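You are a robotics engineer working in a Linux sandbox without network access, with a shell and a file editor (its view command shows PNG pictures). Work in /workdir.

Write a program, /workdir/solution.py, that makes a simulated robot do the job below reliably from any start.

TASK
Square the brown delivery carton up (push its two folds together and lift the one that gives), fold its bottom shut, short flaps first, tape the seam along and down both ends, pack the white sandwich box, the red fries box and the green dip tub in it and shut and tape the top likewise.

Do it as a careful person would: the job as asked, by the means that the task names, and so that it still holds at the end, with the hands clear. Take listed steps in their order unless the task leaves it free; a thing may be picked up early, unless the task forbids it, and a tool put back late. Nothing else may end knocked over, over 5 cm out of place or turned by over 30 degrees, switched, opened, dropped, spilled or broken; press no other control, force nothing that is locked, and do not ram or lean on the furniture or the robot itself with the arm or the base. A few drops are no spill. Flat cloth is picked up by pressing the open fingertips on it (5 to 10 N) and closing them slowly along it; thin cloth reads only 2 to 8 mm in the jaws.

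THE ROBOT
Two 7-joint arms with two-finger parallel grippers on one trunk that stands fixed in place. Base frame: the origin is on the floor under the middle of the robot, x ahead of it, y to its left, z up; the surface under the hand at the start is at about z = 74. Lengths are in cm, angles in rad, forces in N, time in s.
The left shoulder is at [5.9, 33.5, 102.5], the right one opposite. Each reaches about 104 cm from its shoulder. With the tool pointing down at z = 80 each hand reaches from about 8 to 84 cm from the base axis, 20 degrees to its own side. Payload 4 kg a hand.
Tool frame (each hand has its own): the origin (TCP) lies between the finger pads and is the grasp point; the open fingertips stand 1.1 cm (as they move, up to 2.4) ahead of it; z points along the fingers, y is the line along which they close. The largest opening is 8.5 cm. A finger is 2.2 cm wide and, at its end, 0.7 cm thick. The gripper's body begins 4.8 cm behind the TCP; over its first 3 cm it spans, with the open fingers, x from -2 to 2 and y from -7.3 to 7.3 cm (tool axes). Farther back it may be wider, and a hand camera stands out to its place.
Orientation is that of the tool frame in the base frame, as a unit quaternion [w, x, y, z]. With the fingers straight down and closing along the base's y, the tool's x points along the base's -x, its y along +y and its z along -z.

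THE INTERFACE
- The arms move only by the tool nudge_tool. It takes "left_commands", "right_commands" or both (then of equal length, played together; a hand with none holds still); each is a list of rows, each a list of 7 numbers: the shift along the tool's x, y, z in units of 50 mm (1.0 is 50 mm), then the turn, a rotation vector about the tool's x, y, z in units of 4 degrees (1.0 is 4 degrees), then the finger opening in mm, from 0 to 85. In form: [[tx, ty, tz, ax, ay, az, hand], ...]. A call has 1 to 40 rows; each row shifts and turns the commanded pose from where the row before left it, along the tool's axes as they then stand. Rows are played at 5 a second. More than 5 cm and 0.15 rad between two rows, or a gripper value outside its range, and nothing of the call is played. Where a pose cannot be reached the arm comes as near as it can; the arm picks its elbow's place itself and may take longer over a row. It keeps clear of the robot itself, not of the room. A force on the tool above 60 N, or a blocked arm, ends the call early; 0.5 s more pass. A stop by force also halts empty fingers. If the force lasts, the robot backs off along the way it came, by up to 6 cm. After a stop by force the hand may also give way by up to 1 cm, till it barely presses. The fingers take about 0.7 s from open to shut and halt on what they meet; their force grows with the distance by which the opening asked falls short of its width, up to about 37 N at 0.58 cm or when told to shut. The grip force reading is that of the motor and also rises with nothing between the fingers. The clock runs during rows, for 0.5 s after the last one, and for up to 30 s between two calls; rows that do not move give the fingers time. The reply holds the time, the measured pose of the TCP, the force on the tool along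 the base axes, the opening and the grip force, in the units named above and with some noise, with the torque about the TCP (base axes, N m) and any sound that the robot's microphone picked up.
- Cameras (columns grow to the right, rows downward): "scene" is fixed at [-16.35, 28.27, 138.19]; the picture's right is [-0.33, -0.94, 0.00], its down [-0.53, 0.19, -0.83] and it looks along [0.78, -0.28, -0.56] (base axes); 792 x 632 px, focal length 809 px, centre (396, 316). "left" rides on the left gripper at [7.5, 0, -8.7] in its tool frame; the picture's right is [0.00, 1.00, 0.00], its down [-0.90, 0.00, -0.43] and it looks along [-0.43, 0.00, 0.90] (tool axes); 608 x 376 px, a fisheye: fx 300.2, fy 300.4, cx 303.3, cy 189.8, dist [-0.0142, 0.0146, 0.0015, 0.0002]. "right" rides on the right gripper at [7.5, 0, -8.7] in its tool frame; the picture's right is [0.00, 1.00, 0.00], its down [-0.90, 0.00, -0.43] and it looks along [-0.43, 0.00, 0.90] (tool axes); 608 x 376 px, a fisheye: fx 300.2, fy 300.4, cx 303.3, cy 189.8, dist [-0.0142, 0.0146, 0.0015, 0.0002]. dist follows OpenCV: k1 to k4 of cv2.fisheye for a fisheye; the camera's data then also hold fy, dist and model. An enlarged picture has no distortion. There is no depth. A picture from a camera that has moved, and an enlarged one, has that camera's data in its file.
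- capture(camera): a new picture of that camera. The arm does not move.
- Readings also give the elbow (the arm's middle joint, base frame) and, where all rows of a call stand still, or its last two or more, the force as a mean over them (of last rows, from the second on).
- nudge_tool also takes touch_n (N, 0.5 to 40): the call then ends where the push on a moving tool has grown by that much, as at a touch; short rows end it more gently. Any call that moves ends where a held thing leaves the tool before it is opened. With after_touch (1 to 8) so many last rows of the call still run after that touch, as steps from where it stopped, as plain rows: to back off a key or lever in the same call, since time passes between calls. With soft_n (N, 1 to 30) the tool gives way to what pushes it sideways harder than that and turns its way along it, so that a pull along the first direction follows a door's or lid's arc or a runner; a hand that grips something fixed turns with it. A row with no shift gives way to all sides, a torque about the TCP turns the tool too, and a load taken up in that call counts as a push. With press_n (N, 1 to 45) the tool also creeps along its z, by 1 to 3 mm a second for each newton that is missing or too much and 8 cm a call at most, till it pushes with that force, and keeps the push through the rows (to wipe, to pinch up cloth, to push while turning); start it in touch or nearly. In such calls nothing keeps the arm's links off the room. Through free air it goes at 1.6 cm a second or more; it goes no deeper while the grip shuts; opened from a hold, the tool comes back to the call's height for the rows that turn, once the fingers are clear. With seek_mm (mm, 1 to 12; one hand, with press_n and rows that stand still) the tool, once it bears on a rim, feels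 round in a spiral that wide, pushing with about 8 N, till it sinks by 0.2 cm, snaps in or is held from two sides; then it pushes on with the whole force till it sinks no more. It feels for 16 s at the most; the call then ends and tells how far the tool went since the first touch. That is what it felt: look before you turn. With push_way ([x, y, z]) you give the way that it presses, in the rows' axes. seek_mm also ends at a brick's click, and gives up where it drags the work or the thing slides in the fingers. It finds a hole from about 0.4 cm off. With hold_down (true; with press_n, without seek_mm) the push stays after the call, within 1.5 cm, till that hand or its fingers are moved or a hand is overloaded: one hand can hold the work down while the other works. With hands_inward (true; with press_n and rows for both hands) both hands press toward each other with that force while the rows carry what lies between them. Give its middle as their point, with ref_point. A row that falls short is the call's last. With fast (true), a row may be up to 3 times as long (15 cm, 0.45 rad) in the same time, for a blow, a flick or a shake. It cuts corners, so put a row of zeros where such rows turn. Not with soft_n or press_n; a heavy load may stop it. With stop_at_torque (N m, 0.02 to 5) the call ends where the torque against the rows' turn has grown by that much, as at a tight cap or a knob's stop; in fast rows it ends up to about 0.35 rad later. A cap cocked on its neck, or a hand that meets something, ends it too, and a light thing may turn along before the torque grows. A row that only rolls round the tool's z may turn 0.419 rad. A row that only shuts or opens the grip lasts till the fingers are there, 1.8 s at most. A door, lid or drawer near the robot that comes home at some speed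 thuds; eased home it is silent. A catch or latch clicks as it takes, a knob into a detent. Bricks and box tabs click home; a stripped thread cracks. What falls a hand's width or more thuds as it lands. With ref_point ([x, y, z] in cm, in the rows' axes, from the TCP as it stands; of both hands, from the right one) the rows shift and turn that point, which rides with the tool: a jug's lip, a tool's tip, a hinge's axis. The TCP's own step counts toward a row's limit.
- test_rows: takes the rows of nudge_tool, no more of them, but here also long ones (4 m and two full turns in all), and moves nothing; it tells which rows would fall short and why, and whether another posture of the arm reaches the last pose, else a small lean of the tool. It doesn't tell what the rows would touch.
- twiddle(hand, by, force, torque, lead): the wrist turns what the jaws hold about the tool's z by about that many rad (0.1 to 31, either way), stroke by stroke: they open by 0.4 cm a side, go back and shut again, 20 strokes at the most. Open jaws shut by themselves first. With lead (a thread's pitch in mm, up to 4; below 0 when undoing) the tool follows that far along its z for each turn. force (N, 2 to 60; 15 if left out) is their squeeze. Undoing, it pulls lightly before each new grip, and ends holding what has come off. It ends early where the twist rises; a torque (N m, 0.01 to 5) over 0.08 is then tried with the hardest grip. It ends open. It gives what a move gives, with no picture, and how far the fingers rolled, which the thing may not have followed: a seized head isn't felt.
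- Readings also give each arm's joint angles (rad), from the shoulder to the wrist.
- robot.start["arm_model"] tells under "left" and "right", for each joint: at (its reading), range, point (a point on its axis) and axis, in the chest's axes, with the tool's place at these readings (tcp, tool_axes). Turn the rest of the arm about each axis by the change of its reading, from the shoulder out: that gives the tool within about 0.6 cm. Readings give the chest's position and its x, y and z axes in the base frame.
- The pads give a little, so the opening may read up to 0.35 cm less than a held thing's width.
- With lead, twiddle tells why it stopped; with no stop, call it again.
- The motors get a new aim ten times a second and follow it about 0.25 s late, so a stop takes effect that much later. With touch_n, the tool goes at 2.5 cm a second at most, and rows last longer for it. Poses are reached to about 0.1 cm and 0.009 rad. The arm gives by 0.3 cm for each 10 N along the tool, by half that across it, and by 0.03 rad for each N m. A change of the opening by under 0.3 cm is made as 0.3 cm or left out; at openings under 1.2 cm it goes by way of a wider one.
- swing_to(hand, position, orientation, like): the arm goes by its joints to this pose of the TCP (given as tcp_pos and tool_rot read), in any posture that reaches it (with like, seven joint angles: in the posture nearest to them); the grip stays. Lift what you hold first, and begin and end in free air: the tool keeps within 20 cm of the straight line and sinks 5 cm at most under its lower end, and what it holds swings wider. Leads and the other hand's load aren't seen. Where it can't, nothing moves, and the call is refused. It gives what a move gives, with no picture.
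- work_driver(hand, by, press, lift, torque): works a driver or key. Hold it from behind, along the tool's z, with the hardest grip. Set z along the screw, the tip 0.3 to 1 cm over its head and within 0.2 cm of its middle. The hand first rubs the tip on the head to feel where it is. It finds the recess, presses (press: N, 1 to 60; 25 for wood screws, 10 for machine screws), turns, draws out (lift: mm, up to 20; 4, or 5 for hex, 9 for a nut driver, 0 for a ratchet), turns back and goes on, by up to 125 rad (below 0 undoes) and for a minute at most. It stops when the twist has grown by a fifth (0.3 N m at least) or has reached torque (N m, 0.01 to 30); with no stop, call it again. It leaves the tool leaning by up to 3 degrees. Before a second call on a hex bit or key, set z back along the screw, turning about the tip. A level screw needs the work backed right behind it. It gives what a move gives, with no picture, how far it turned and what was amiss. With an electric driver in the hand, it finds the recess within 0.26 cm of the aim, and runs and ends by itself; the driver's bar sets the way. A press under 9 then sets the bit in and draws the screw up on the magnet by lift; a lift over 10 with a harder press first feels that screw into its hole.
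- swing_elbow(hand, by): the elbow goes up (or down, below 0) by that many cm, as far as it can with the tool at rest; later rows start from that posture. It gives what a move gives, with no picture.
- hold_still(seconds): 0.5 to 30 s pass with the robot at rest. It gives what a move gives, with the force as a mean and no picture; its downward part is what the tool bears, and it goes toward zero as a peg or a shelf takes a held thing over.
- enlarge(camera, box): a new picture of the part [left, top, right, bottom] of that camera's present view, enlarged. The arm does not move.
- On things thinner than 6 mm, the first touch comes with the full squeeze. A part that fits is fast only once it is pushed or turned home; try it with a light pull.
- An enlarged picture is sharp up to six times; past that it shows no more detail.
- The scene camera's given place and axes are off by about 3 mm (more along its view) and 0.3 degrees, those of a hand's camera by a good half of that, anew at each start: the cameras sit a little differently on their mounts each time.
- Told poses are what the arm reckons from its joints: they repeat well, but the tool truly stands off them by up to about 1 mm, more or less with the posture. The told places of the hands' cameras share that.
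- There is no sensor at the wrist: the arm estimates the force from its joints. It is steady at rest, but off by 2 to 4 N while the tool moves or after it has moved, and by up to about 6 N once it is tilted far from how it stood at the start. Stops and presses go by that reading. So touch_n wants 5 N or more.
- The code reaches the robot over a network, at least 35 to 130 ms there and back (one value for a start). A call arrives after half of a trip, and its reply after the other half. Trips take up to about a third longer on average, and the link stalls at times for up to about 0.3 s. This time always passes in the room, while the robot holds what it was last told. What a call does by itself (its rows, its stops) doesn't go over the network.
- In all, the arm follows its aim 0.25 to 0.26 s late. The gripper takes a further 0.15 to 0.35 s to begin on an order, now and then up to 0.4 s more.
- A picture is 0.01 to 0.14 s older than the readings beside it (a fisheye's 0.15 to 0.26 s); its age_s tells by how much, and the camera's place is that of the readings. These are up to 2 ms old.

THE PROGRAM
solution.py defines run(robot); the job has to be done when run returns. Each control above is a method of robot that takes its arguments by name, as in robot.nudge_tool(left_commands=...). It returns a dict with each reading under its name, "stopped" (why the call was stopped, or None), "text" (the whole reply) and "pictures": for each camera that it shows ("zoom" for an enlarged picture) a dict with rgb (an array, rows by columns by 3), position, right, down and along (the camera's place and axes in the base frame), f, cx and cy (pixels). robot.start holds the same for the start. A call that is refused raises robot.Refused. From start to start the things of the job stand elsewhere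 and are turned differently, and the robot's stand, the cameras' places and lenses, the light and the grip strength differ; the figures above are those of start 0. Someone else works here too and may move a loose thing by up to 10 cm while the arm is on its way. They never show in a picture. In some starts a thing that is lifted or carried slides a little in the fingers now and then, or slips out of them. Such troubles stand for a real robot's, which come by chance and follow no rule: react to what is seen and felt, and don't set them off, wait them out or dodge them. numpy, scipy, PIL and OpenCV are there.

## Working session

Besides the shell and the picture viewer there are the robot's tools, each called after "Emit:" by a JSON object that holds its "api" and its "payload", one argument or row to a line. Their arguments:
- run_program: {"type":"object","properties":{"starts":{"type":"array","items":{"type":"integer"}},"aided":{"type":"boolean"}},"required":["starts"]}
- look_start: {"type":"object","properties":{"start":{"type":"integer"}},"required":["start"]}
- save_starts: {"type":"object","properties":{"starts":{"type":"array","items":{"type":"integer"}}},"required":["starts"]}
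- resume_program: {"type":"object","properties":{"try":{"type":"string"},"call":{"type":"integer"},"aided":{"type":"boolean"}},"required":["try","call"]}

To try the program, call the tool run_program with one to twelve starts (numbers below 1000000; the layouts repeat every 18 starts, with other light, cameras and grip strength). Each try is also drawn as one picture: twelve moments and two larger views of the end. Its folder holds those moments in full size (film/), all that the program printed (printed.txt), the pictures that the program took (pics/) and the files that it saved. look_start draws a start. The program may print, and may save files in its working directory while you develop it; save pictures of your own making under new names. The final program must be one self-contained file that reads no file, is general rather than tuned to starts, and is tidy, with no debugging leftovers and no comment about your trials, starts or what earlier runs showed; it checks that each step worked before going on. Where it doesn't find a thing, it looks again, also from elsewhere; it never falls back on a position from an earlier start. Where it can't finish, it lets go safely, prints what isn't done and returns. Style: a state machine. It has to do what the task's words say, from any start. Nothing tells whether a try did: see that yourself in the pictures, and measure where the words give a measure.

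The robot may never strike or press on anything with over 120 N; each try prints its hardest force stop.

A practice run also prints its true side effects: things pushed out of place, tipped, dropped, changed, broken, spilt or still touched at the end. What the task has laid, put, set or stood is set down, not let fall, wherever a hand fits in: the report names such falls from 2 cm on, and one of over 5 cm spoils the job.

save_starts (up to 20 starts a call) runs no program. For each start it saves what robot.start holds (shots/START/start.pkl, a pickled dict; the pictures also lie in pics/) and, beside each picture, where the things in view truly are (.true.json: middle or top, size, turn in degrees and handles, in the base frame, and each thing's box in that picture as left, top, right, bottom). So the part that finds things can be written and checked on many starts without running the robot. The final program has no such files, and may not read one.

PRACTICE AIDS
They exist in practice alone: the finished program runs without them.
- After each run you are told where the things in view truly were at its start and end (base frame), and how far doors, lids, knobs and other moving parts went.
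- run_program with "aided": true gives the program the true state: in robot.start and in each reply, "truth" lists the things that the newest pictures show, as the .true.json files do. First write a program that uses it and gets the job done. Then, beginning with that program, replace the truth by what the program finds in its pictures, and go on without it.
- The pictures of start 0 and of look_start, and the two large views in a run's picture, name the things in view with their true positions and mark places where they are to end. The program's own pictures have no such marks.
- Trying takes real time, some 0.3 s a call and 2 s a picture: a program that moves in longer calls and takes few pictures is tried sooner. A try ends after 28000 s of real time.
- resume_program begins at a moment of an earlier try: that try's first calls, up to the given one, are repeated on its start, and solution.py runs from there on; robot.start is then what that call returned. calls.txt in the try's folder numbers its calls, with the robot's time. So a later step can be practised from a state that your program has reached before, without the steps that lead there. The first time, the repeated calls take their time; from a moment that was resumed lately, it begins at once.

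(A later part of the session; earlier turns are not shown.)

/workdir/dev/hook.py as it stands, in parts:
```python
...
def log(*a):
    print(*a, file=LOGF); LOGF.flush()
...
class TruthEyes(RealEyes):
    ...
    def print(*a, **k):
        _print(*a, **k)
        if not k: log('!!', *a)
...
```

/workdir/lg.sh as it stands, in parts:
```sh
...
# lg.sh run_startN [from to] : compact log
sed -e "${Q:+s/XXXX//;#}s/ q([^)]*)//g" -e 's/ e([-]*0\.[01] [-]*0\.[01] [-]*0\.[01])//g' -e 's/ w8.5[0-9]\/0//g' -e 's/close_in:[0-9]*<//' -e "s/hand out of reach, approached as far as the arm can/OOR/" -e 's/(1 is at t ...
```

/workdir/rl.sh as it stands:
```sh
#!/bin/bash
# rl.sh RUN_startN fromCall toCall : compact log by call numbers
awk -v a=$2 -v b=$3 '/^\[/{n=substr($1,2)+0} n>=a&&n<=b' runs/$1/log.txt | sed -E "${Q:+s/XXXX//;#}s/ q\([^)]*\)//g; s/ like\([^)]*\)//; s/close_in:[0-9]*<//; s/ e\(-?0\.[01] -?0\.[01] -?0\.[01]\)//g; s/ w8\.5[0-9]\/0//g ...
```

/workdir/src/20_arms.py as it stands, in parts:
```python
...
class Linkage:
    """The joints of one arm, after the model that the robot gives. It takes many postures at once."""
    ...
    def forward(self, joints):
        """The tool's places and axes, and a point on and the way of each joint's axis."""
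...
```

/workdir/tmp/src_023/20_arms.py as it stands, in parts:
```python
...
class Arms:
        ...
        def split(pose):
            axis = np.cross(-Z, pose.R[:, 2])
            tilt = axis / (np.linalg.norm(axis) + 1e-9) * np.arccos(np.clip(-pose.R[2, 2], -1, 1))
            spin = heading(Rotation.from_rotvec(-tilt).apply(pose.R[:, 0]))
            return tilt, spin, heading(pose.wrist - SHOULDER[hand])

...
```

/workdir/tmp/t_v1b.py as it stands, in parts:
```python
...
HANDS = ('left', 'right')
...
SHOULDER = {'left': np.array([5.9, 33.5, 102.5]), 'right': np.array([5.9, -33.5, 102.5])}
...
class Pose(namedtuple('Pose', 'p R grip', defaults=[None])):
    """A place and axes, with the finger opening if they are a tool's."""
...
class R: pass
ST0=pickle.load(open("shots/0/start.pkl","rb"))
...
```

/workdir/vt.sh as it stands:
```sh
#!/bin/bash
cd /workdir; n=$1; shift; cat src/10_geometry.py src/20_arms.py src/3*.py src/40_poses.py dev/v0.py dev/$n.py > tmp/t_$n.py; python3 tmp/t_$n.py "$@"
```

View /workdir/tmp/m.png

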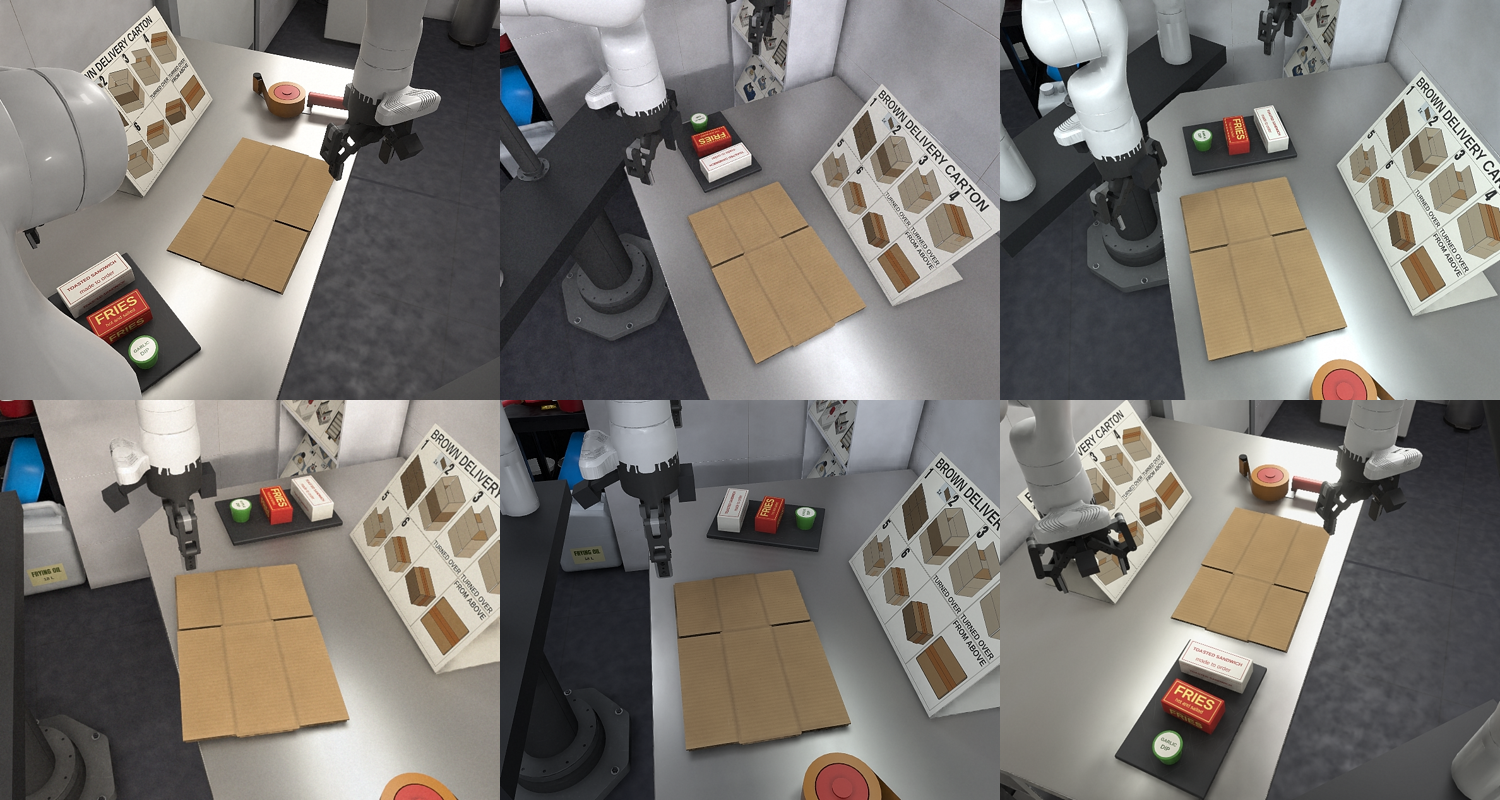

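```bash
cd /workdir && cat > dev/v16.py <<'P'
lk={h:Linkage(ST0,h) for h in HANDS}
def rods(h,q):
    p,Rm,P,_=lk[h].forward(np.array([q])); T=Pose(p[0],Rm[0]); return [SHOULDER[h],P[0,3],T.wrist,T.p-8*T.R[:,2]]
def gap(ql,qr):
    a,b=rods('left',ql),rods('right',qr); out=[]
    A=np.vstack([np.linspace(x,y,15) for x,y in zip(a,a[1:])]); B=np.vstack([np.linspace(x,y,15) for x,y in zip(b,b[1:])])
    D=np.linalg.norm(A[:,None]-B,axis=2); i,j=np.unravel_index(D.argmin(),D.shape); return D.min(),i/15,j/15,a[1]
for f in sorted(glob.glob('runs/028*/log.txt')):
    ql=None; best=None
    for l in open(f):
        for h,q in re.findall(r'\|([lr]) [^|]*?q\(([^)]*)\)',l):
            q=[float(x) for x in q.split()]
            if h=='l': ql=q
            elif ('tape:' in l) and 'find_carton' not in l:
                g=gap(ql,q)
                if not best or g[0]<best[0][0]: best=(g,ql,l.split()[0])
        if best and (l.startswith('>>') or l.startswith('!!')):
            if best[0][0]<24: print(f[9:-8],best[2],'gap %.1f at L %.1f R %.1f'%best[0][:3],'elbow',best[0][3].round(),best[1],l[:24].strip())
            best=None
P
./vt.sh v16
```

```text
start0 [152] gap 17.2 at L 0.5 R 1.9 elbow [ 45.  38. 118.] [-0.1, 1.2, -0.9, 0.8, 0.0, 1.1, 1.3] >> return_gun at call 17
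start0 [225] gap 12.7 at L 2.9 R 2.9 elbow [ 36.  31. 132.] [0.1, 0.8, -0.8, 1.4, 0.3, 0.4, 0.4] >> return_gun at call 25
start0 [316] gap 17.5 at L 0.5 R 1.9 elbow [ 45.  38. 118.] [-0.1, 1.2, -1.2, 0.8, 0.3, 1.1, 1.2] >> return_gun at call 33
start0 [398] gap 17.8 at L 0.5 R 1.9 elbow [ 45.  38. 118.] [-0.1, 1.2, -1.2, 0.8, 0.4, 1.1, 1.2] >> return_gun at call 41
start11 [143] gap 16.1 at L 0.5 R 1.9 elbow [ 45.  38. 118.] [-0.1, 1.2, -1.0, 0.8, 0.1, 1.1, 1.3] >> return_gun at call 15
start13 [145] gap 15.4 at L 0.5 R 1.9 elbow [ 45.  34. 118.] [-0.0, 1.2, -1.0, 0.8, 0.1, 1.1, 1.3] >> return_gun at call 16
start14 [189] gap 14.9 at L 0.5 R 1.9 elbow [ 45.  34. 118.] [0.0, 1.2, -0.9, 0.8, 0.0, 1.1, 1.4] >> return_gun at call 20
start14 [504] gap 11.1 at L 0.5 R 1.9 elbow [ 42.  18. 118.] [0.4, 1.2, 0.0, 0.8, 2.2, -1.2, -1.4] >> return_gun at call 52
start15 [149] gap 12.8 at L 0.6 R 2.3 elbow [ 45.  34. 118.] [-0.0, 1.2, -1.0, 0.7, 0.1, 1.2, 1.4] >> return_gun at call 16
start15 [440] gap 10.4 at L 0.6 R 1.9 elbow [ 44.  22. 118.] [0.3, 1.2, 0.0, 0.7, 2.2, -1.3, -1.4] >> return_gun at call 45
start16 [221] gap 17.1 at L 0.3 R 1.9 elbow [ 42.  41. 122.] [-0.2, 1.1, -1.0, 1.1, 0.1, 1.0, 1.3] >> return_gun at call 24
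start2 [149] gap 10.4 at L 0.5 R 1.9 elbow [ 44.  42. 118.] [-0.2, 1.2, -1.0, 0.8, 0.1, 1.3, 1.4] >> return_gun at call 15
start2 [386] gap 8.7 at L 0.6 R 2.1 elbow [ 45.  30. 118.] [0.1, 1.2, -0.2, 0.8, 2.4, -1.2, -1.4] !! tape: the right arm d
start2 [439] gap 10.6 at L 0.5 R 1.9 elbow [ 45.  34. 118.] [0.0, 1.2, -0.4, 0.7, 2.6, -1.2, -1.4] >> return_gun at call 45
start3 [202] gap 14.0 at L 0.5 R 2.1 elbow [ 43.  38. 122.] [-0.1, 1.1, -1.0, 0.9, 0.0, 1.1, 1.4] >> return_gun at call 22
start3 [485] gap 15.1 at L 1.2 R 2.8 elbow [ 45.  26. 118.] [0.2, 1.2, -0.1, 0.7, 2.4, -1.3, -1.3] !! tape: the right arm d
start3 [523] gap 19.7 at L 2.8 R 2.9 elbow [ 33.  19. 132.] [0.5, 0.8, 0.1, 1.5, 1.9, -0.6, -1.4] !! tape: the roller does
start3 [589] gap 22.5 at L 2.7 R 2.9 elbow [ 39.  20. 125.] [0.4, 1.0, 0.1, 1.2, 2.1, -0.9, -1.4] !! tape: the roller does
start6 [144] gap 16.1 at L 0.5 R 1.9 elbow [ 45.  38. 118.] [-0.1, 1.2, -1.0, 0.8, 0.1, 1.2, 1.3] >> return_gun at call 15
start6 [421] gap 14.7 at L 0.9 R 2.5 elbow [ 44.  22. 118.] [0.3, 1.2, -0.0, 0.6, 2.3, -1.3, -1.5] !! tape: the right arm d
start8 [142] gap 17.4 at L 0.5 R 2.1 elbow [ 45.  34. 118.] [0.0, 1.2, -0.9, 0.8, 0.0, 1.1, 1.3] >> return_gun at call 15
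start8 [370] gap 10.5 at L 0.6 R 1.9 elbow [ 44.  22. 118.] [0.3, 1.2, -0.1, 0.7, 2.3, -1.2, -1.4] >> return_gun at call 38
start9 [210] gap 13.9 at L 0.4 R 2.1 elbow [ 43.  38. 122.] [-0.1, 1.1, -1.0, 1.1, 0.1, 1.0, 1.3] >> return_gun at call 22
start9 [467] gap 10.7 at L 0.6 R 2.1 elbow [ 42.  18. 118.] [0.4, 1.2, 0.0, 0.7, 2.2, -1.2, -1.4] >> return_gun at call 48
```

```bash
cd /workdir && grep -n -B7 -m2 "fingers missed the dip" runs/028_start11/log.txt | sed -E "s/ like\([^)]*\)//; s/=>.* d\(/ d(/; s/close_in:[0-9]*<//; s/ q\([^)]*\)//g" | cut -c1-190; grep -h "see food" runs/028_start*/log.txt | awk '{print $3,$4,$8,$9,$10,$11,$12,$13}' | sort | uniq | awk 'NR%4==0' | head -40
```

```text
237-   see food dip tub (63.2 23.7) -114 err(-0.0 0.0) 61.5 (0.98 1.00 6091.00) 0.6s
238-[271] 549s pick:457 |r p(-37.4 14.1 12.2) e(-0.1 -0.1 0.1) F(-1 2 -1) w7.84/0
239-   see food dip tub (63.2 23.7) -114 err(-0.0 0.1) 0.0 (0.98 1.00 6044.80) 0.7s
240-[275] 554s pick:460<pack:417 |r p(-37.4 14.0 9.3) e(0.0 -0.1 -3.0) F(0 -0 2) w7.84/0
241-[276] 555s pick:461<pack:417 |r p(-37.4 14.2 4.1) e(-0.1 0.1 -5.1) F(1 1 -0) w7.84/0
242-[277] 557s pick:462<pack:417 |r p(-37.4 14.2 4.2) e(-0.1 0.0 -0.0) F(1 1 0) w5.12/7
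243-[278] 559s pick:464<pack:417 |r p(-37.4 14.2 4.2) e(-0.1 0.0 -0.0) F(1 1 -1) w7.84/0
244:!! pack: the fingers missed the dip tub
--
251-[284] 571s park:429<pack:416 |l p(-68.2 4.5 36.0) e(0.2 0.6 -3.4) F(0 -0 -0) w7.04/0
252-[285] 574s pick:457 |r p(-37.2 14.0 12.3) e(-0.5 1.1 -12.3) F(1 0 -2) w7.84/0
253-   see food dip tub (63.2 23.7) 51 err(0.0 -0.0) 0.0 (0.97 1.00 5930.60) 0.7s
254-[289] 579s pick:460<pack:417 |r p(-37.3 14.1 9.2) e(-0.1 0.1 -3.1) F(0 0 1) w7.84/0
255-[290] 580s pick:461<pack:417 |r p(-37.4 14.1 4.2) e(-0.1 0.0 -5.0) F(-0 -0 0) w7.84/0
256-[291] 582s pick:462<pack:417 |r p(-37.4 14.1 4.2) e(-0.1 0.0 0.0) F(-0 0 1) w5.12/7
257-[292] 584s pick:464<pack:417 |r p(-37.4 14.1 4.2) e(-0.0 0.0 -0.0) F(-0 0 0) w7.84/0
258:!! pack: the fingers missed the dip tub
dip tub err(-0.0 -0.1) -46.2 (0.93 0.98 5935.40)
dip tub err(-0.0 0.0) 27.7 (0.98 1.00 6070.20)
dip tub err(-0.0 0.1) -46.2 (0.99 1.00 5325.40)
dip tub err(-0.0 0.2) -24.6 (0.91 0.98 5818.00)
dip tub err(-0.1 -0.0) -67.7 (0.99 1.00 5610.00)
dip tub err(-0.1 0.0) -46.2 (0.85 1.00 5100.40)
dip tub err(-0.1 0.1) -30.8 (0.78 1.00 1610.80)
dip tub err(-0.1 0.1) -67.7 (0.98 1.00 6021.60)
dip tub err(-0.1 0.4) 4.6 (0.53 1.00 3281.80)
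dip tub err(-0.2 -0.1) -30.8 (0.50 1.00 3018.80)
dip tub err(-0.2 -0.3) -21.5 (0.56 1.00 3460.00)
dip tub err(-0.3 -0.1) -15.4 (0.97 0.99 5706.00)
dip tub err(-0.3 0.2) -89.2 (0.67 1.00 1579.00)
dip tub err(0.0 -0.0) -52.3 (0.75 1.00 1611.60)
dip tub err(0.0 -0.1) 24.6 (0.92 0.98 5856.60)
dip tub err(0.0 0.0) -76.9 (0.97 1.00 5921.20)
dip tub err(0.1 -0.1) -36.9 (0.82 1.00 4982.20)
dip tub err(0.1 -0.2) -40.0 (0.99 0.99 6379.40)
dip tub err(0.1 0.2) -49.2 (1.00 1.00 4758.80)
dip tub err(0.2 -0.2) -43.1 (0.69 1.00 4286.60)
dip tub err(0.2 0.2) 36.9 (1.00 1.00 4712.40)
dip tub err(0.3 0.1) 0.0 (1.00 1.00 4759.80)
fries box err(-0.1 0.1) -0.2 (0.99 1.00 13147.40)
fries box err(0.0 -0.3) -0.2 (0.95 0.99 17609.20)
fries box err(0.0 0.5) 0.9 (0.70 0.99 4492.00)
fries box err(0.1 -0.2) -0.2 (0.97 0.99 16959.60)
fries box err(0.2 0.1) 0.7 (1.00 1.00 12498.20)
fries box err(0.6 0.3) -1.2 (0.80 1.00 4776.00)
sandwich box err(-0.1 -0.2) 0.7 (0.87 0.99 17121.00)
sandwich box err(-0.1 0.4) -0.3 (0.77 1.00 5202.40)
sandwich box err(-0.3 -0.1) 0.4 (0.69 0.99 5887.60)
sandwich box err(0.1 -0.0) -0.2 (0.95 0.99 15049.40)
sandwich box err(0.1 -0.4) 0.4 (0.66 1.00 6128.80)
sandwich box err(0.2 -0.2) -0.1 (0.89 0.96 16985.40)
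sandwich box err(0.4 0.2) 0.3 (0.95 0.98 19544.40)
```

```bash
cd /workdir && for s in 7 14 16; do echo == $s; grep -B3 -A1 "slipped out" runs/028_start$s/log.txt | sed -E "s/ like\([^)]*\)//; s/=>.* d\(/ d(/; s/close_in:[0-9]*<//; s/ q\([^)]*\)//g; s/ e\([^)]*\)//g; s/ M\([^)]*\)//; s/ ROL\([^)]*\)//" | cut -c1-230; done; echo; grep -c SLIDE runs/028_start*/log.txt | tr '\n' ' '; grep -h "SLIDE [sfd]" runs/028_start*/log.txt; grep -h "   inside" runs/028_start*/log.txt | awk '{print $2,$4,$5,$6,$7,$8}' | sort | tr '\n' ';'
```

```text
== 7
[111] 252s find_carton:107 swing_to |r p(19.8 -5.2 65.2) F(0 0 -4) w2.21/38  d(0.1 -0.4) -0 t90 in(-4.3 1.7 4.5)
[112] 254s find_carton:107 swing_to |r p(29.9 0.0 39.8) F(-0 2 -1) STOP stopped (right hand): the held thing left the tool; the commanded pose is now the measured one ['heard: thud']  d(0.1 -0.4) -0 t90 in(-21.5 23.3 22.4)
   SLIDE tape gun (-4.3 1.7 4.5) -> (-21.5 23.3 22.4)
!! tape: the tape gun slipped out of the fingers
[113] 256s back_off:78<recover:34 |l p(-5.5 -0.0 32.6) F(-1 -1 -2) w8.48/0  d(0.1 -0.4) -0 t90
== 14
[300] 623s pick:467<pass_on:435 |l p(-26.3 30.8 6.4) F(0 -0 -1) w5.35/15  d(-0.2 -0.0) -1 t90 in(-0.7 0.1 1.0)
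[301] 625s rise:70<pick:468 |l p(-26.3 30.8 12.5) F(1 -1 -1) w4.91/0 STOP stopped in row 2 (left hand): the held thing left the tool; the commanded pose is now the measured one  d(-0.2 -0.0) -1 t90 in(-2.6 0.6 8.9)
   SLIDE fries box (-0.7 0.1 1.0) -> (-2.6 0.6 8.9)
!! pack: the fries box slipped out of the fingers
[302] 626s back_off:78<recover:34 |l p(-26.3 30.8 12.5) F(1 -1 -1) w5.92/0  d(-0.2 -0.0) -1 t90
== 16
[298] 596s rise:70<pick:468 |r p(-27.8 -8.3 26.8) F(-1 1 -2) w5.52/21  d(-0.1 -0.1) -1 t90 in(0.9 0.1 1.5)
[299] 598s find_carton:107 |r p(-18.8 -5.7 30.3) F(-2 0 0) w5.12/0 STOP stopped in row 5 (right hand): the held thing left the tool; the commanded pose is now the measured one ['heard: thud']  d(-0.1 -0.1) -1 t90 in(-2.0 -1.5 27.3
   SLIDE sandwich box (0.8 0.0 1.5) -> (-2.0 -1.5 27.3)
!! pack: the sandwich box slipped out of the fingers
[300] 599s back_off:78<recover:34 |l p(-70.1 12.0 36.0) F(1 -1 0) w7.00/0  d(-0.1 -0.1) -1 t90
--
[450] 902s find_carton:107 swing_to |r p(24.1 4.0 51.7) F(-1 -0 -5) w2.20/37  d(-0.3 -0.4) -0 t90 in(-4.2 1.8 4.5)
[451] 905s find_carton:107 swing_to |r p(21.9 -0.7 58.7) F(-1 -0 -5) w2.20/37  d(-0.3 -0.4) -0 t90 in(-4.3 1.7 4.4)
[452] 907s find_carton:107 swing_to |r p(27.8 0.1 45.3) F(-3 -4 13) STOP stopped (right hand): the held thing left the tool; the commanded pose is now the measured one ['heard: thud']  d(-0.3 -0.4) -0 t90
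!! tape: the tape gun slipped out of the fingers
[453] 908s back_off:78<recover:34 |l p(-5.5 -0.0 24.3) F(1 -1 -0) w8.48/0

runs/028_start0/log.txt:0 runs/028_start11/log.txt:0 runs/028_start13/log.txt:0 runs/028_start14/log.txt:1 runs/028_start15/log.txt:0 runs/028_start16/log.txt:8 runs/028_start2/log.txt:0 runs/028_start3/log.txt:21 runs/028_start6/log.txt:8 runs/028_start7/log.txt:1 runs/028_start8/log.txt:0 runs/028_start9/log.txt:2    SLIDE fries box (-0.7 0.1 1.0) -> (-2.6 0.6 8.9)
   SLIDE sandwich box (0.8 0.0 1.5) -> (-2.0 -1.5 27.3)
   SLIDE dip tub (-0.8 0.1 0.8) -> (-1.2 0.1 -0.1)
dip (7.1 0.2 2.6) -24 0;dip (7.4 -0.1 2.6) -5 0;dip (7.4 -0.1 2.6) 24 0;dip (7.9 -0.1 2.6) 46 0;dip (7.9 0.2 2.6) -16 0;dip (8.0 -0.1 2.6) 84 0;dip (8.2 0.1 2.6) -14 0;dip (8.6 0.2 3.0) -48 79;fries (1.8 -0.2 2.6) 90 5;fries (1.9 -0.1 2.6) 90 5;fries (2.0 -0.1 2.6) 90 5;fries (2.0 -0.1 2.6) 90 5;fries (2.0 0.0 2.6) -90 5;fries (2.2 -0.4 2.6) -90 5;fries (2.3 -0.2 2.6) 90 5;fries (2.7 -0.0 2.6) -89 6;fries (2.7 -0.2 2.6) 89 6;fries (3.7 -0.2 2.7) 90 0;sandwich (-2.0 0.2 2.7) -89 5;sandwich (-3.1 0.1 2.8) -90 6;sandwich (-3.8 -0.0 2.9) -90 0;sandwich (-3.8 0.1 2.9) -90 0;sandwich (-3.9 0.1 2.9) 90 0;sandwich (-4.0 0.1 2.9) -89 0;sandwich (-4.0 0.1 2.9) -89 0;sandwich (-4.0 0.1 2.9) -90 0;sandwich (-4.0 0.1 2.9) -90 0;sandwich (-4.6 -0.0 2.9) -90 0;
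```

```bash
cd /workdir && grep -H "inside dip" runs/028_start*/log.txt | cut -c10-80; ./rl.sh 028_start16 300 392 | grep -v "swing_to\|back_off\|park\|pick:45[79]\|pick:46[01]" | sed -E 's/ e\([^)]*\)//g' | cut -c1-150
```

```text
start14/log.txt:   see inside dip tub True (0.86 1.00 1569.00) 0.3s
start14/log.txt:   inside dip tub (7.1 0.2 2.6) -24 0 True
start15/log.txt:   see inside dip tub True (0.70 1.00 1573.60) 0.9s
start15/log.txt:   inside dip tub (7.4 -0.1 2.6) 24 0 True
start16/log.txt:   see inside dip tub True (0.68 0.99 1361.60) 0.7s
start16/log.txt:   inside dip tub (8.6 0.2 3.0) -48 79 True
start2/log.txt:   see inside dip tub True (0.78 1.00 1610.80) 0.9s
start2/log.txt:   inside dip tub (7.9 -0.1 2.6) 46 0 True
start3/log.txt:   see inside dip tub True (0.75 1.00 1611.60) 0.8s
start3/log.txt:   inside dip tub (8.2 0.1 2.6) -14 0 True
start6/log.txt:   see inside dip tub True (0.71 1.00 1609.00) 0.8s
start6/log.txt:   inside dip tub (8.0 -0.1 2.6) 84 0 True
start8/log.txt:   see inside dip tub True (0.67 1.00 1579.00) 1.0s
start8/log.txt:   inside dip tub (7.9 0.2 2.6) -16 0 True
start9/log.txt:   see inside dip tub True (0.83 0.99 1671.60) 0.8s
start9/log.txt:   inside dip tub (7.4 -0.1 2.6) -5 0 True
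>> pack at call 303
   see food sandwich box (49.3 -4.2) 42 err(0.2 -0.2) -0.1 (0.89 0.96 16985.40) 0.7s
[311] 620s pick:462<pack:417 |r p(-19.9 -6.3 3.8) F(0 -0 5) w6.16/36
[312] 622s pick:467<pack:417 |r p(-20.0 -6.4 5.5) F(-0 -0 -1) w5.72/28  d(0.7 1.5) 8 in(0.8 0.0 1.5)
[313] 624s rise:70<pick:468 |r p(-19.9 -6.5 25.5) F(-1 1 -1) w5.72/28  d(0.7 1.5) 8 in(0.8 0.0 1.4)
[314] 628s find_carton:107 |r p(-3.9 -1.2 25.3) F(-1 -0 -1) w5.72/28  d(0.7 1.5) 8 in(0.9 -0.0 1.5)
   see carton  (65.0 -19.5) -55 err(-0.2 0.5) 0.4 (0.86 0.96 69383.40) 0.9s
[318] 632s find_carton:107 |r p(-4.0 -1.4 25.3) F(-1 0 -2) w5.72/28  d(0.2 -0.5) -0 in(0.8 0.0 1.4)
   see carton  (65.0 -19.7) -55 err(-0.0 0.3) 0.4 (0.83 0.94 56480.40) 2.3s
[322] 639s pack:419 |r p(-4.1 -1.2 5.3) F(-1 -0 -1) w5.68/28  d(-1.9 -0.3) -0 in(0.9 0.1 1.5)
[323] 640s pack:420 |r p(-4.1 -1.1 4.3) F(-1 -0 -2) w5.68/28  d(-1.9 -0.3) -0 in(0.9 -0.0 1.5)
[324] 642s release:482<pack:421 |r p(-4.1 -1.1 4.3) F(-1 -0 0) w6.52/0  d(-1.9 -0.3) -0
[325] 645s pack:422 |r p(-4.1 -1.1 25.4) F(-1 -1 -0) w6.52/0
   see food sandwich box (62.8 -16.3) 35 err(0.3 0.0) -0.6 (0.79 1.00 5156.00) 0.8s
   see inside sandwich box True (0.79 1.00 5156.00) 0.9s
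   inside sandwich box (-2.0 0.2 2.7) -89 5 True
>> pack at call 328
   see food fries box (38.2 8.0) 39 err(0.3 0.2) 0.6 (0.98 0.97 17921.00) 0.7s
[336] 662s pick:462<pack:417 |r p(-38.0 -7.1 4.5) F(0 -0 2) w5.32/20
[337] 664s pick:467<pack:417 |r p(-38.0 -7.0 6.5) F(-1 0 -1) w5.32/21  d(-1.9 -0.3) -0 in(0.8 0.1 1.4)
[338] 666s rise:70<pick:468 |r p(-38.0 -7.0 26.4) F(-1 -1 -2) w5.32/20  d(-1.9 -0.3) -0 in(0.8 0.0 1.4)
[339] 669s find_carton:107 |r p(3.8 -1.1 25.0) F(-1 -1 -0) w5.32/21  d(-1.9 -0.3) -0 in(0.8 -0.0 1.4)
   see carton  (64.0 -18.2) -56 err(0.2 0.3) -0.7 (0.77 0.98 61423.80) 2.6s
[343] 676s pack:419 |r p(4.2 -1.2 6.6) F(1 -7 24) w5.36/21  d(-0.2 -0.3) 1 in(0.8 0.1 1.4)
[344] 679s pack:420 |r p(3.0 -0.8 6.6) F(9 -6 35) w5.32/22  d(-0.9 0.1) -0 in(0.7 0.0 1.4)
[345] 682s release:482<pack:421 |r p(3.0 -0.9 6.7) F(-1 -1 -0) w6.16/0  d(-0.9 0.1) -0
[346] 685s pack:422 |r p(2.0 -1.2 25.0) F(-1 -0 1) w6.16/0  d(-1.2 -0.0) -0
   see food fries box (65.5 -20.0) 33 err(0.6 0.3) -1.2 (0.80 1.00 4776.00) 0.9s
   see inside fries box True (0.80 1.00 4776.00) 0.9s
   inside fries box (3.7 -0.2 2.7) 90 0 True
>> pack at call 349
   see food dip tub (32.2 14.7) -65 err(-0.0 0.2) -55.4 (1.00 0.99 5723.60) 0.7s
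   see food dip tub (32.2 14.7) -111 err(-0.2 0.1) -46.2 (1.00 0.99 5720.80) 0.7s
   see food dip tub (32.2 14.7) -111 err(-0.2 -0.1) 0.0 (1.00 0.98 5744.40) 0.7s
[368] 718s pick:462<pack:417 |r p(-45.1 -7.7 4.3) F(-1 -0 1) w5.12/16
[369] 719s pick:467<pack:417 |r p(-45.1 -7.7 6.2) F(-1 -0 -1) w5.12/16  d(-1.2 -0.0) -0 in(-0.8 0.1 0.8)
[370] 721s rise:70<pick:468 |r p(-45.1 -7.7 26.2) F(-2 1 -2) w5.12/16  d(-1.2 -0.0) -0 in(-0.7 0.0 0.8)
[371] 727s find_carton:107 |r p(8.3 -0.2 24.7) F(-1 1 -1) w5.12/16  d(-1.2 -0.0) -0 in(-0.7 0.0 0.9)
   see carton  (63.5 -17.1) -55 err(-0.1 0.2) 0.8 (0.93 0.98 26763.80) 0.8s
[375] 732s pack:419 |r p(8.2 0.0 4.8) F(-1 -1 -2) w5.12/16  d(0.1 -0.2) -1 in(-1.2 0.1 -0.1)
   SLIDE dip tub (-0.8 0.1 0.8) -> (-1.2 0.1 -0.1)
[376] 734s pack:420 |r p(8.3 0.0 4.0) F(-0 -2 4) w5.12/16  d(0.1 -0.2) -1 in(-1.2 0.1 -0.2)
[377] 736s release:482<pack:421 |r p(8.3 0.0 4.0) F(-1 -1 -0) w6.00/0  d(0.1 -0.2) -1
[378] 739s pack:422 |r p(8.3 -0.0 24.7) F(-0 -1 -1) w6.00/0
   see food dip tub (68.7 -24.1) -49 err(0.1 0.4) 6.2 (0.68 0.99 1361.60) 0.6s
   see inside dip tub True (0.68 0.99 1361.60) 0.7s
   inside dip tub (8.6 0.2 3.0) -48 79 True
>> fold_short at call 381
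[382] 746s find_carton:107 |l p(-18.1 -0.3 22.2) F(2 -1 1)
[385] 757s find_carton:107 |r p(18.1 -0.4 22.3) F(-2 0 0)
   see carton  (63.9 -17.2) -56 err(0.3 0.5) -0.3 (0.86 1.00 76911.60) 0.9s
[389] 760s fold_short:250 |l p(-16.0 -0.4 17.4) F(-0 -0 1) |r p(16.0 -0.4 17.4) F(-1 1 0)  d(-0.2 -0.5) 0
[390] 766s fold_short:251 |l p(-6.0 1.1 9.7) F(2 -1 4) |r p(5.8 1.3 10.0) F(-3 0 4)  d(-1.4 -0.4) 1
[391] 777s fold_short:252 hold_still  d(-1.4 -0.4) 1
[392] 779s fold_short:253 |l p(-9.3 1.1 16.3) F(1 -1 0) |r p(9.2 1.2 16.3) F(-2 1 -1)  d(-1.4 -0.4) 1
```

View /workdir/runs/028_start16/film.png

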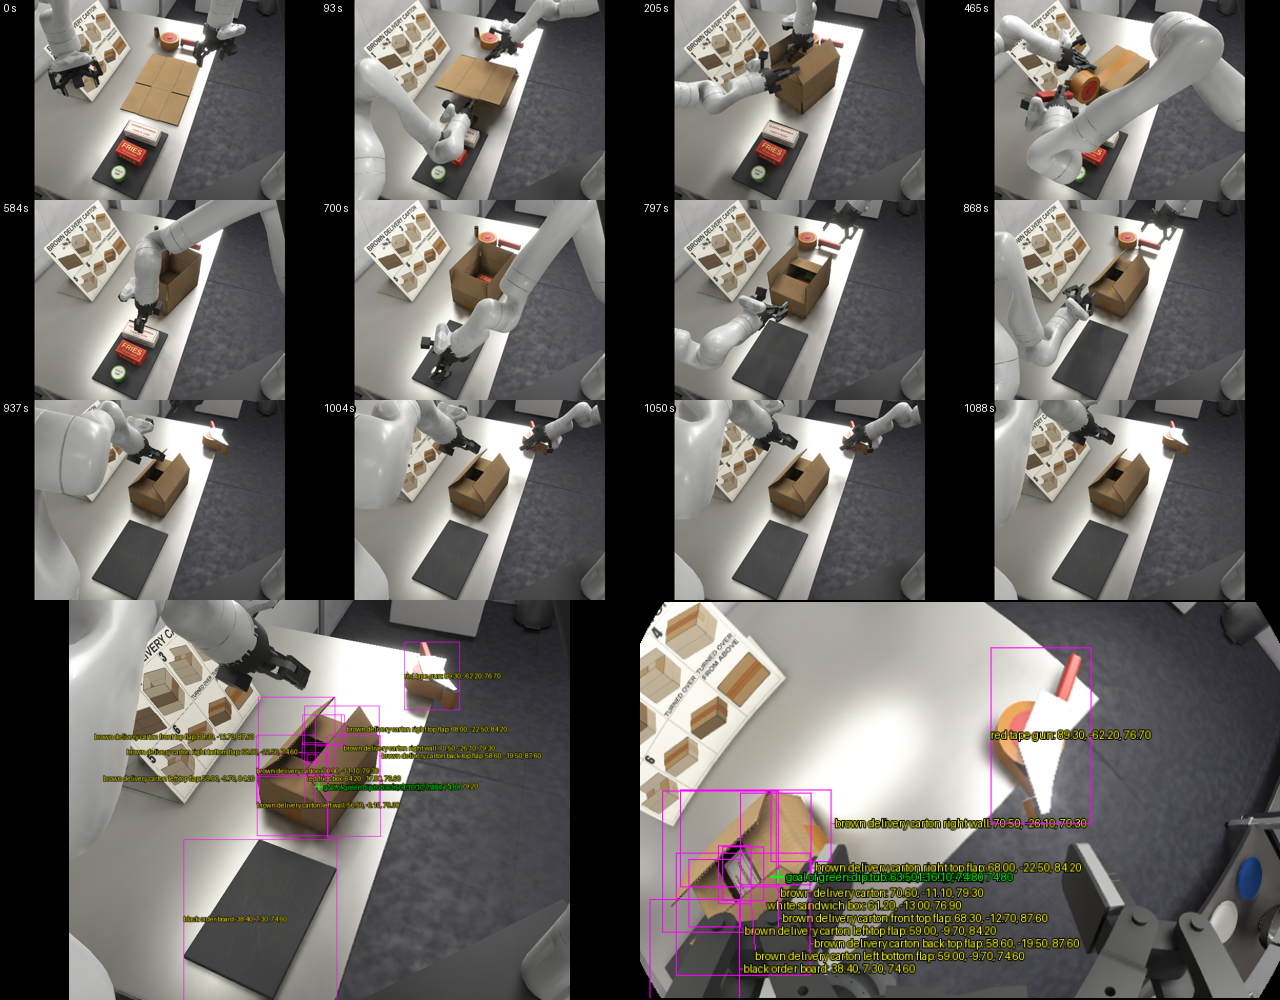

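```bash
cd /workdir && f() { sed -E "s/ like\([^)]*\)//; s/close_in:[0-9]*<//; s/ e\(-?0\.[01] -?0\.[01] -?0\.[01]\)//g; s/ w8\.5[0-9]\/0//g" | cut -c1-$1; }; grep -B4 -A1 -m1 "square: an arm was" runs/028_start16/log.txt | f 330; echo; grep -B12 -A1 "has not turned" runs/028_start15/log.txt | sed -E 's/ q\([^)]*\)//g' | f 200; echo; head -16 runs/028_start3/log.txt | f 170; grep -h "WRONG" runs/028*/log.txt | grep -v taped | cut -c1-200; grep -c REFUSED runs/028*/log.txt | tr '\n' ' '
```

```text
[14] 36s square:167 |l p(-12.9 0.1 3.1) e(0.1 -0.0 0.4) F(-13 -1 11) q(0.5 1.0 -0.7 1.6 -1.7 -1.1 0.5) |r p(28.5 -1.1 11.5) e(0.6 -0.3 3.0) F(9 -1 -0) q(-0.6 1.3 -1.0 1.0 0.2 0.8 1.1) => lw=2 d(-0.5 -0.1) -1 t12
[15] 38s square:167 |l p(-11.4 0.2 3.5) e(0.9 0.1 0.7) F(-14 0 16) q(0.5 1.0 -0.7 1.6 -1.7 -1.1 0.5) |r p(28.5 -1.2 13.8) e(0.9 -0.4 2.7) F(8 -0 -1) q(-0.6 1.3 -1.0 0.9 0.2 0.9 1.1) => lw=2 d(-0.1 -0.2) -1 t15
[16] 39s square:167 |l p(-10.3 0.2 3.6) e(0.6 0.1 0.8) F(-20 -1 21) q(0.5 1.0 -0.7 1.6 -1.7 -1.0 0.5) |r p(28.6 -1.2 16.2) e(0.9 -0.5 2.7) F(13 -0 2) q(-0.6 1.2 -1.0 0.9 0.2 1.0 1.0) => lw=2 d(0.7 -0.1) -1 t19
[17] 42s square:167 |l p(-8.0 0.4 4.0) e(1.5 0.2 1.2) F(-0 -2 1) q(0.5 1.0 -0.7 1.6 -1.5 -1.0 0.4) |r p(28.2 -1.8 19.9) e(0.7 -1.1 4.3) F(-1 -2 -0) q(-0.6 1.2 -1.0 0.9 0.2 1.0 1.0) STOP stopped in row 11 (left hand): the force on the tool passed its limit at 64 N (the readings are from after the stop); the commanded pose is now 
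!! square: an arm was stopped: stopped in row 11 (left hand): the force on the tool passed its limit at 64 N (the readings are from after the stop); the commanded pose is now the measured one
[18] 44s back_off:78<recover:34 |l p(-8.0 0.3 4.2) e(0.0 -0.0 0.3) F(1 -1 0) w1.00/0 q(0.5 1.0 -0.7 1.6 -1.5 -1.0 0.4)

   see likeliest  (1, 90, 90, 90, 90)  1.2s
   see taped  True  0.1s
>> turn at call 185
[186] 405s carry:215 |l p(-19.3 -0.8 18.0) e(3.7 1.3 -7.9) F(-1 -0 -0) w6.04/0 |r p(19.6 -0.2 19.1) e(1.7 5.4 -11.7) F(2 -0 2) => Kbf=90 fbf=90 lbf=90 rbf=90 lw=90 d(0.0 -0.3) 0 t90
   see carton  (65.9 -12.9) -67 err(-0.8 0.4) -2.0 (0.96 0.80 91478.40) 2.7s
[190] 409s carry:217<turn:188 |l p(-16.4 -0.8 14.0) e(2.1 0.6 -3.9) F(-1 -0 0) w6.04/0 |r p(16.5 -0.2 15.2) e(-3.9 -0.5 -3.9) F(4 -1 1) => Kbf=90 fbf=90 lbf=90 rbf=90 lw=90 d(0.9 -0.3) 2 t90
[191] 412s carry:218<turn:188 |l p(-14.1 -0.7 14.1) e(2.2 0.1 0.0) F(-7 -0 0) w6.07/0 |r p(14.6 -0.3 15.2) e(-2.0 -0.1 0.0) F(9 -0 -1) => Kbf=90 fbf=90 lbf=90 rbf=90 lw=90 d(0.1 -0.3) 1 t90
[192] 418s carry:222<turn:188 |l p(-11.9 -0.8 11.3) e(2.0 -0.1 -2.8) F(-7 -0 6) w6.07/3 |r p(16.9 -0.6 12.0) e(2.8 -0.4 -3.1) F(9 1 6) => Kbf=90 fbf=90 lbf=90 rbf=90 lw=90 ltf=-2 rtf=2 Ktf=9 d(2.4 -1.
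[193] 419s carry:223<turn:188 |l p(-11.8 -0.7 10.2) e(-0.3 0.1 -0.7) F(-5 1 5) w6.11/3 |r p(16.8 -0.7 10.8) e(0.5 -0.1 -0.8) F(9 0 5) => Kbf=90 fbf=90 lbf=90 rbf=90 lw=90 ltf=-2 rtf=2 Ktf=9 d(2.4 -1.7
[194] 421s carry:224<turn:188 |l p(-13.1 -0.9 9.8) e(-1.6 -0.1 0.0) F(4 1 0) w5.97/0 |r p(17.8 -0.5 10.5) e(1.4 0.0 -0.1) F(2 -0 1) => Kbf=90 fbf=90 lbf=90 rbf=90 lw=90 d(1.9 -10.1) -1 t90
[195] 423s carry:225<turn:188 |l p(-17.1 -1.0 13.7) e(-4.1 -0.2 3.9) F(2 0 2) w5.97/0 |r p(21.8 -0.4 14.4) e(3.9 0.1 3.9) F(2 2 -0)
   see likeliest  (1, 90, 90, 90, 90)  1.6s
!! turn: the carton has not turned
[199] 426s back_off:78<recover:34 |l p(-19.0 7.9 13.7) F(2 0 2) w6.96/0 => Kbf=90 fbf=90 lbf=90 rbf=90 lw=90 ftf=2 d(0.5 -0.3) 2 t90

   survey {'carton': ('(61.1 1.1)', -45), 'fries box': ('(39.5 25.1)', 44), 'dip tub': ('(32.9 30.9)', -111), 'sandwich box': ('(46.3 18.8)', 50)}
[4] 10s survey:129 swing_to |l p(48.1 38.3 114.8) e(-2.1 0.7 10.8) F(2 1 -1) q(0.5 0.1 0.8 1.5 -0.3 1.3 -2.5) => lw=2
[5] 16s survey:129 swing_to |l p(45.7 31.7 120.8) e(-2.4 -6.5 6.0) F(1 -0 0) q(0.4 -0.3 0.3 1.8 0.1 0.9 -0.5)
[6] 18s survey:129 swing_to |l p(49.0 29.0 109.9) e(3.3 -2.7 -10.9) F(0 2 2) q(0.3 -0.1 0.2 1.9 0.1 0.8 -0.2)
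[7] 19s survey:129 |l p(49.0 29.0 110.0) F(-0 2 2) q(0.3 -0.1 0.2 1.9 0.1 0.8 -0.2)
[8] 21s survey:129 swing_to |r p(42.4 3.1 121.1) e(-2.9 10.9 16.6) F(-1 1 2) q(0.3 0.1 -0.4 1.4 -0.1 1.1 2.4)
[9] 25s survey:129 swing_to |r p(46.0 19.0 148.3) e(3.7 15.9 27.2) F(-0 -1 4) q(0.3 0.1 -0.7 1.4 -1.0 0.1 2.1)
[10] 29s survey:129 swing_to |r p(50.9 3.2 133.1) e(4.8 -15.8 -15.2) F(-0 -1 3) q(0.4 0.1 -0.8 1.4 -2.1 -1.0 1.9)
[11] 30s survey:129 swing_to |r p(49.0 1.0 110.0) e(-1.8 -2.2 -23.1) F(-0 -0 2) q(0.3 0.4 -0.8 1.4 -2.3 -1.3 1.8)
[12] 32s survey:129 |r p(49.0 1.0 110.0) F(-0 -0 2) q(0.3 0.4 -0.8 1.4 -2.3 -1.3 1.8)
   survey {'carton': ('(60.8 1.2)', -44), 'fries box': ('(39.4 25.1)', 46), 'dip tub': ('(32.8 31.0)', 68), 'sandwich box': ('(46.5 18.6)', 50)}
[16] 42s survey:129 |l p(54.8 3.6 120.5) e(5.8 -25.4 10.5) F(-1 8 22) w8.48/0 q(0.7 0.3 -0.1 1.1 0.3 1.3 -0.7) ['left hand out of reach, approached as far as the arm can:
[17] survey:129 REFUSED swing_to it found no way there; nothing moved
[17] survey:129 REFUSED swing_to it found no way there; nothing moved
[17] survey:129 REFUSED swing_to it found no way there; nothing moved
!! survey: it found no way there; nothing moved
   see gun  None WRONG Pose(p=array([ 85.6 , -61.54,  77.  ]), R=array([[-0.91, -0.41,  0.  ],
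   see gun  None WRONG Pose(p=array([ 85.6 , -61.54,  77.  ]), R=array([[-0.91, -0.41,  0.  ],
   see gun  None WRONG Pose(p=array([ 85.6 , -61.54,  77.  ]), R=array([[-0.91, -0.41,  0.  ],
   see gun  None WRONG Pose(p=array([ 85.6 , -61.54,  77.  ]), R=array([[-0.91, -0.41,  0.  ],
   see gun  None WRONG Pose(p=array([ 85.6 , -61.54,  77.  ]), R=array([[-0.91, -0.41,  0.  ],
   see gun  None WRONG Pose(p=array([ 85.6 , -61.54,  77.  ]), R=array([[-0.91, -0.41,  0.  ],
   see gun  None WRONG Pose(p=array([ 85.6 , -61.54,  77.  ]), R=array([[-0.91, -0.41,  0.  ],
   see gun  None WRONG Pose(p=array([ 85.6 , -61.54,  77.  ]), R=array([[-0.91, -0.41,  0.  ],
   see gun  None WRONG Pose(p=array([ 85.6 , -61.54,  77.  ]), R=array([[-0.91, -0.41,  0.  ],
runs/028_start0/log.txt:1 runs/028_start11/log.txt:2 runs/028_start13/log.txt:1 runs/028_start14/log.txt:0 runs/028_start15/log.txt:4 runs/028_start16/log.txt:1 runs/028_start2/log.txt:3 runs/028_start3/log.txt:3 runs/028_start6/log.txt:0 runs/028_start7/log.txt:1 runs/028_start8/log.txt:0 runs/028_start9/log.txt:0 
```

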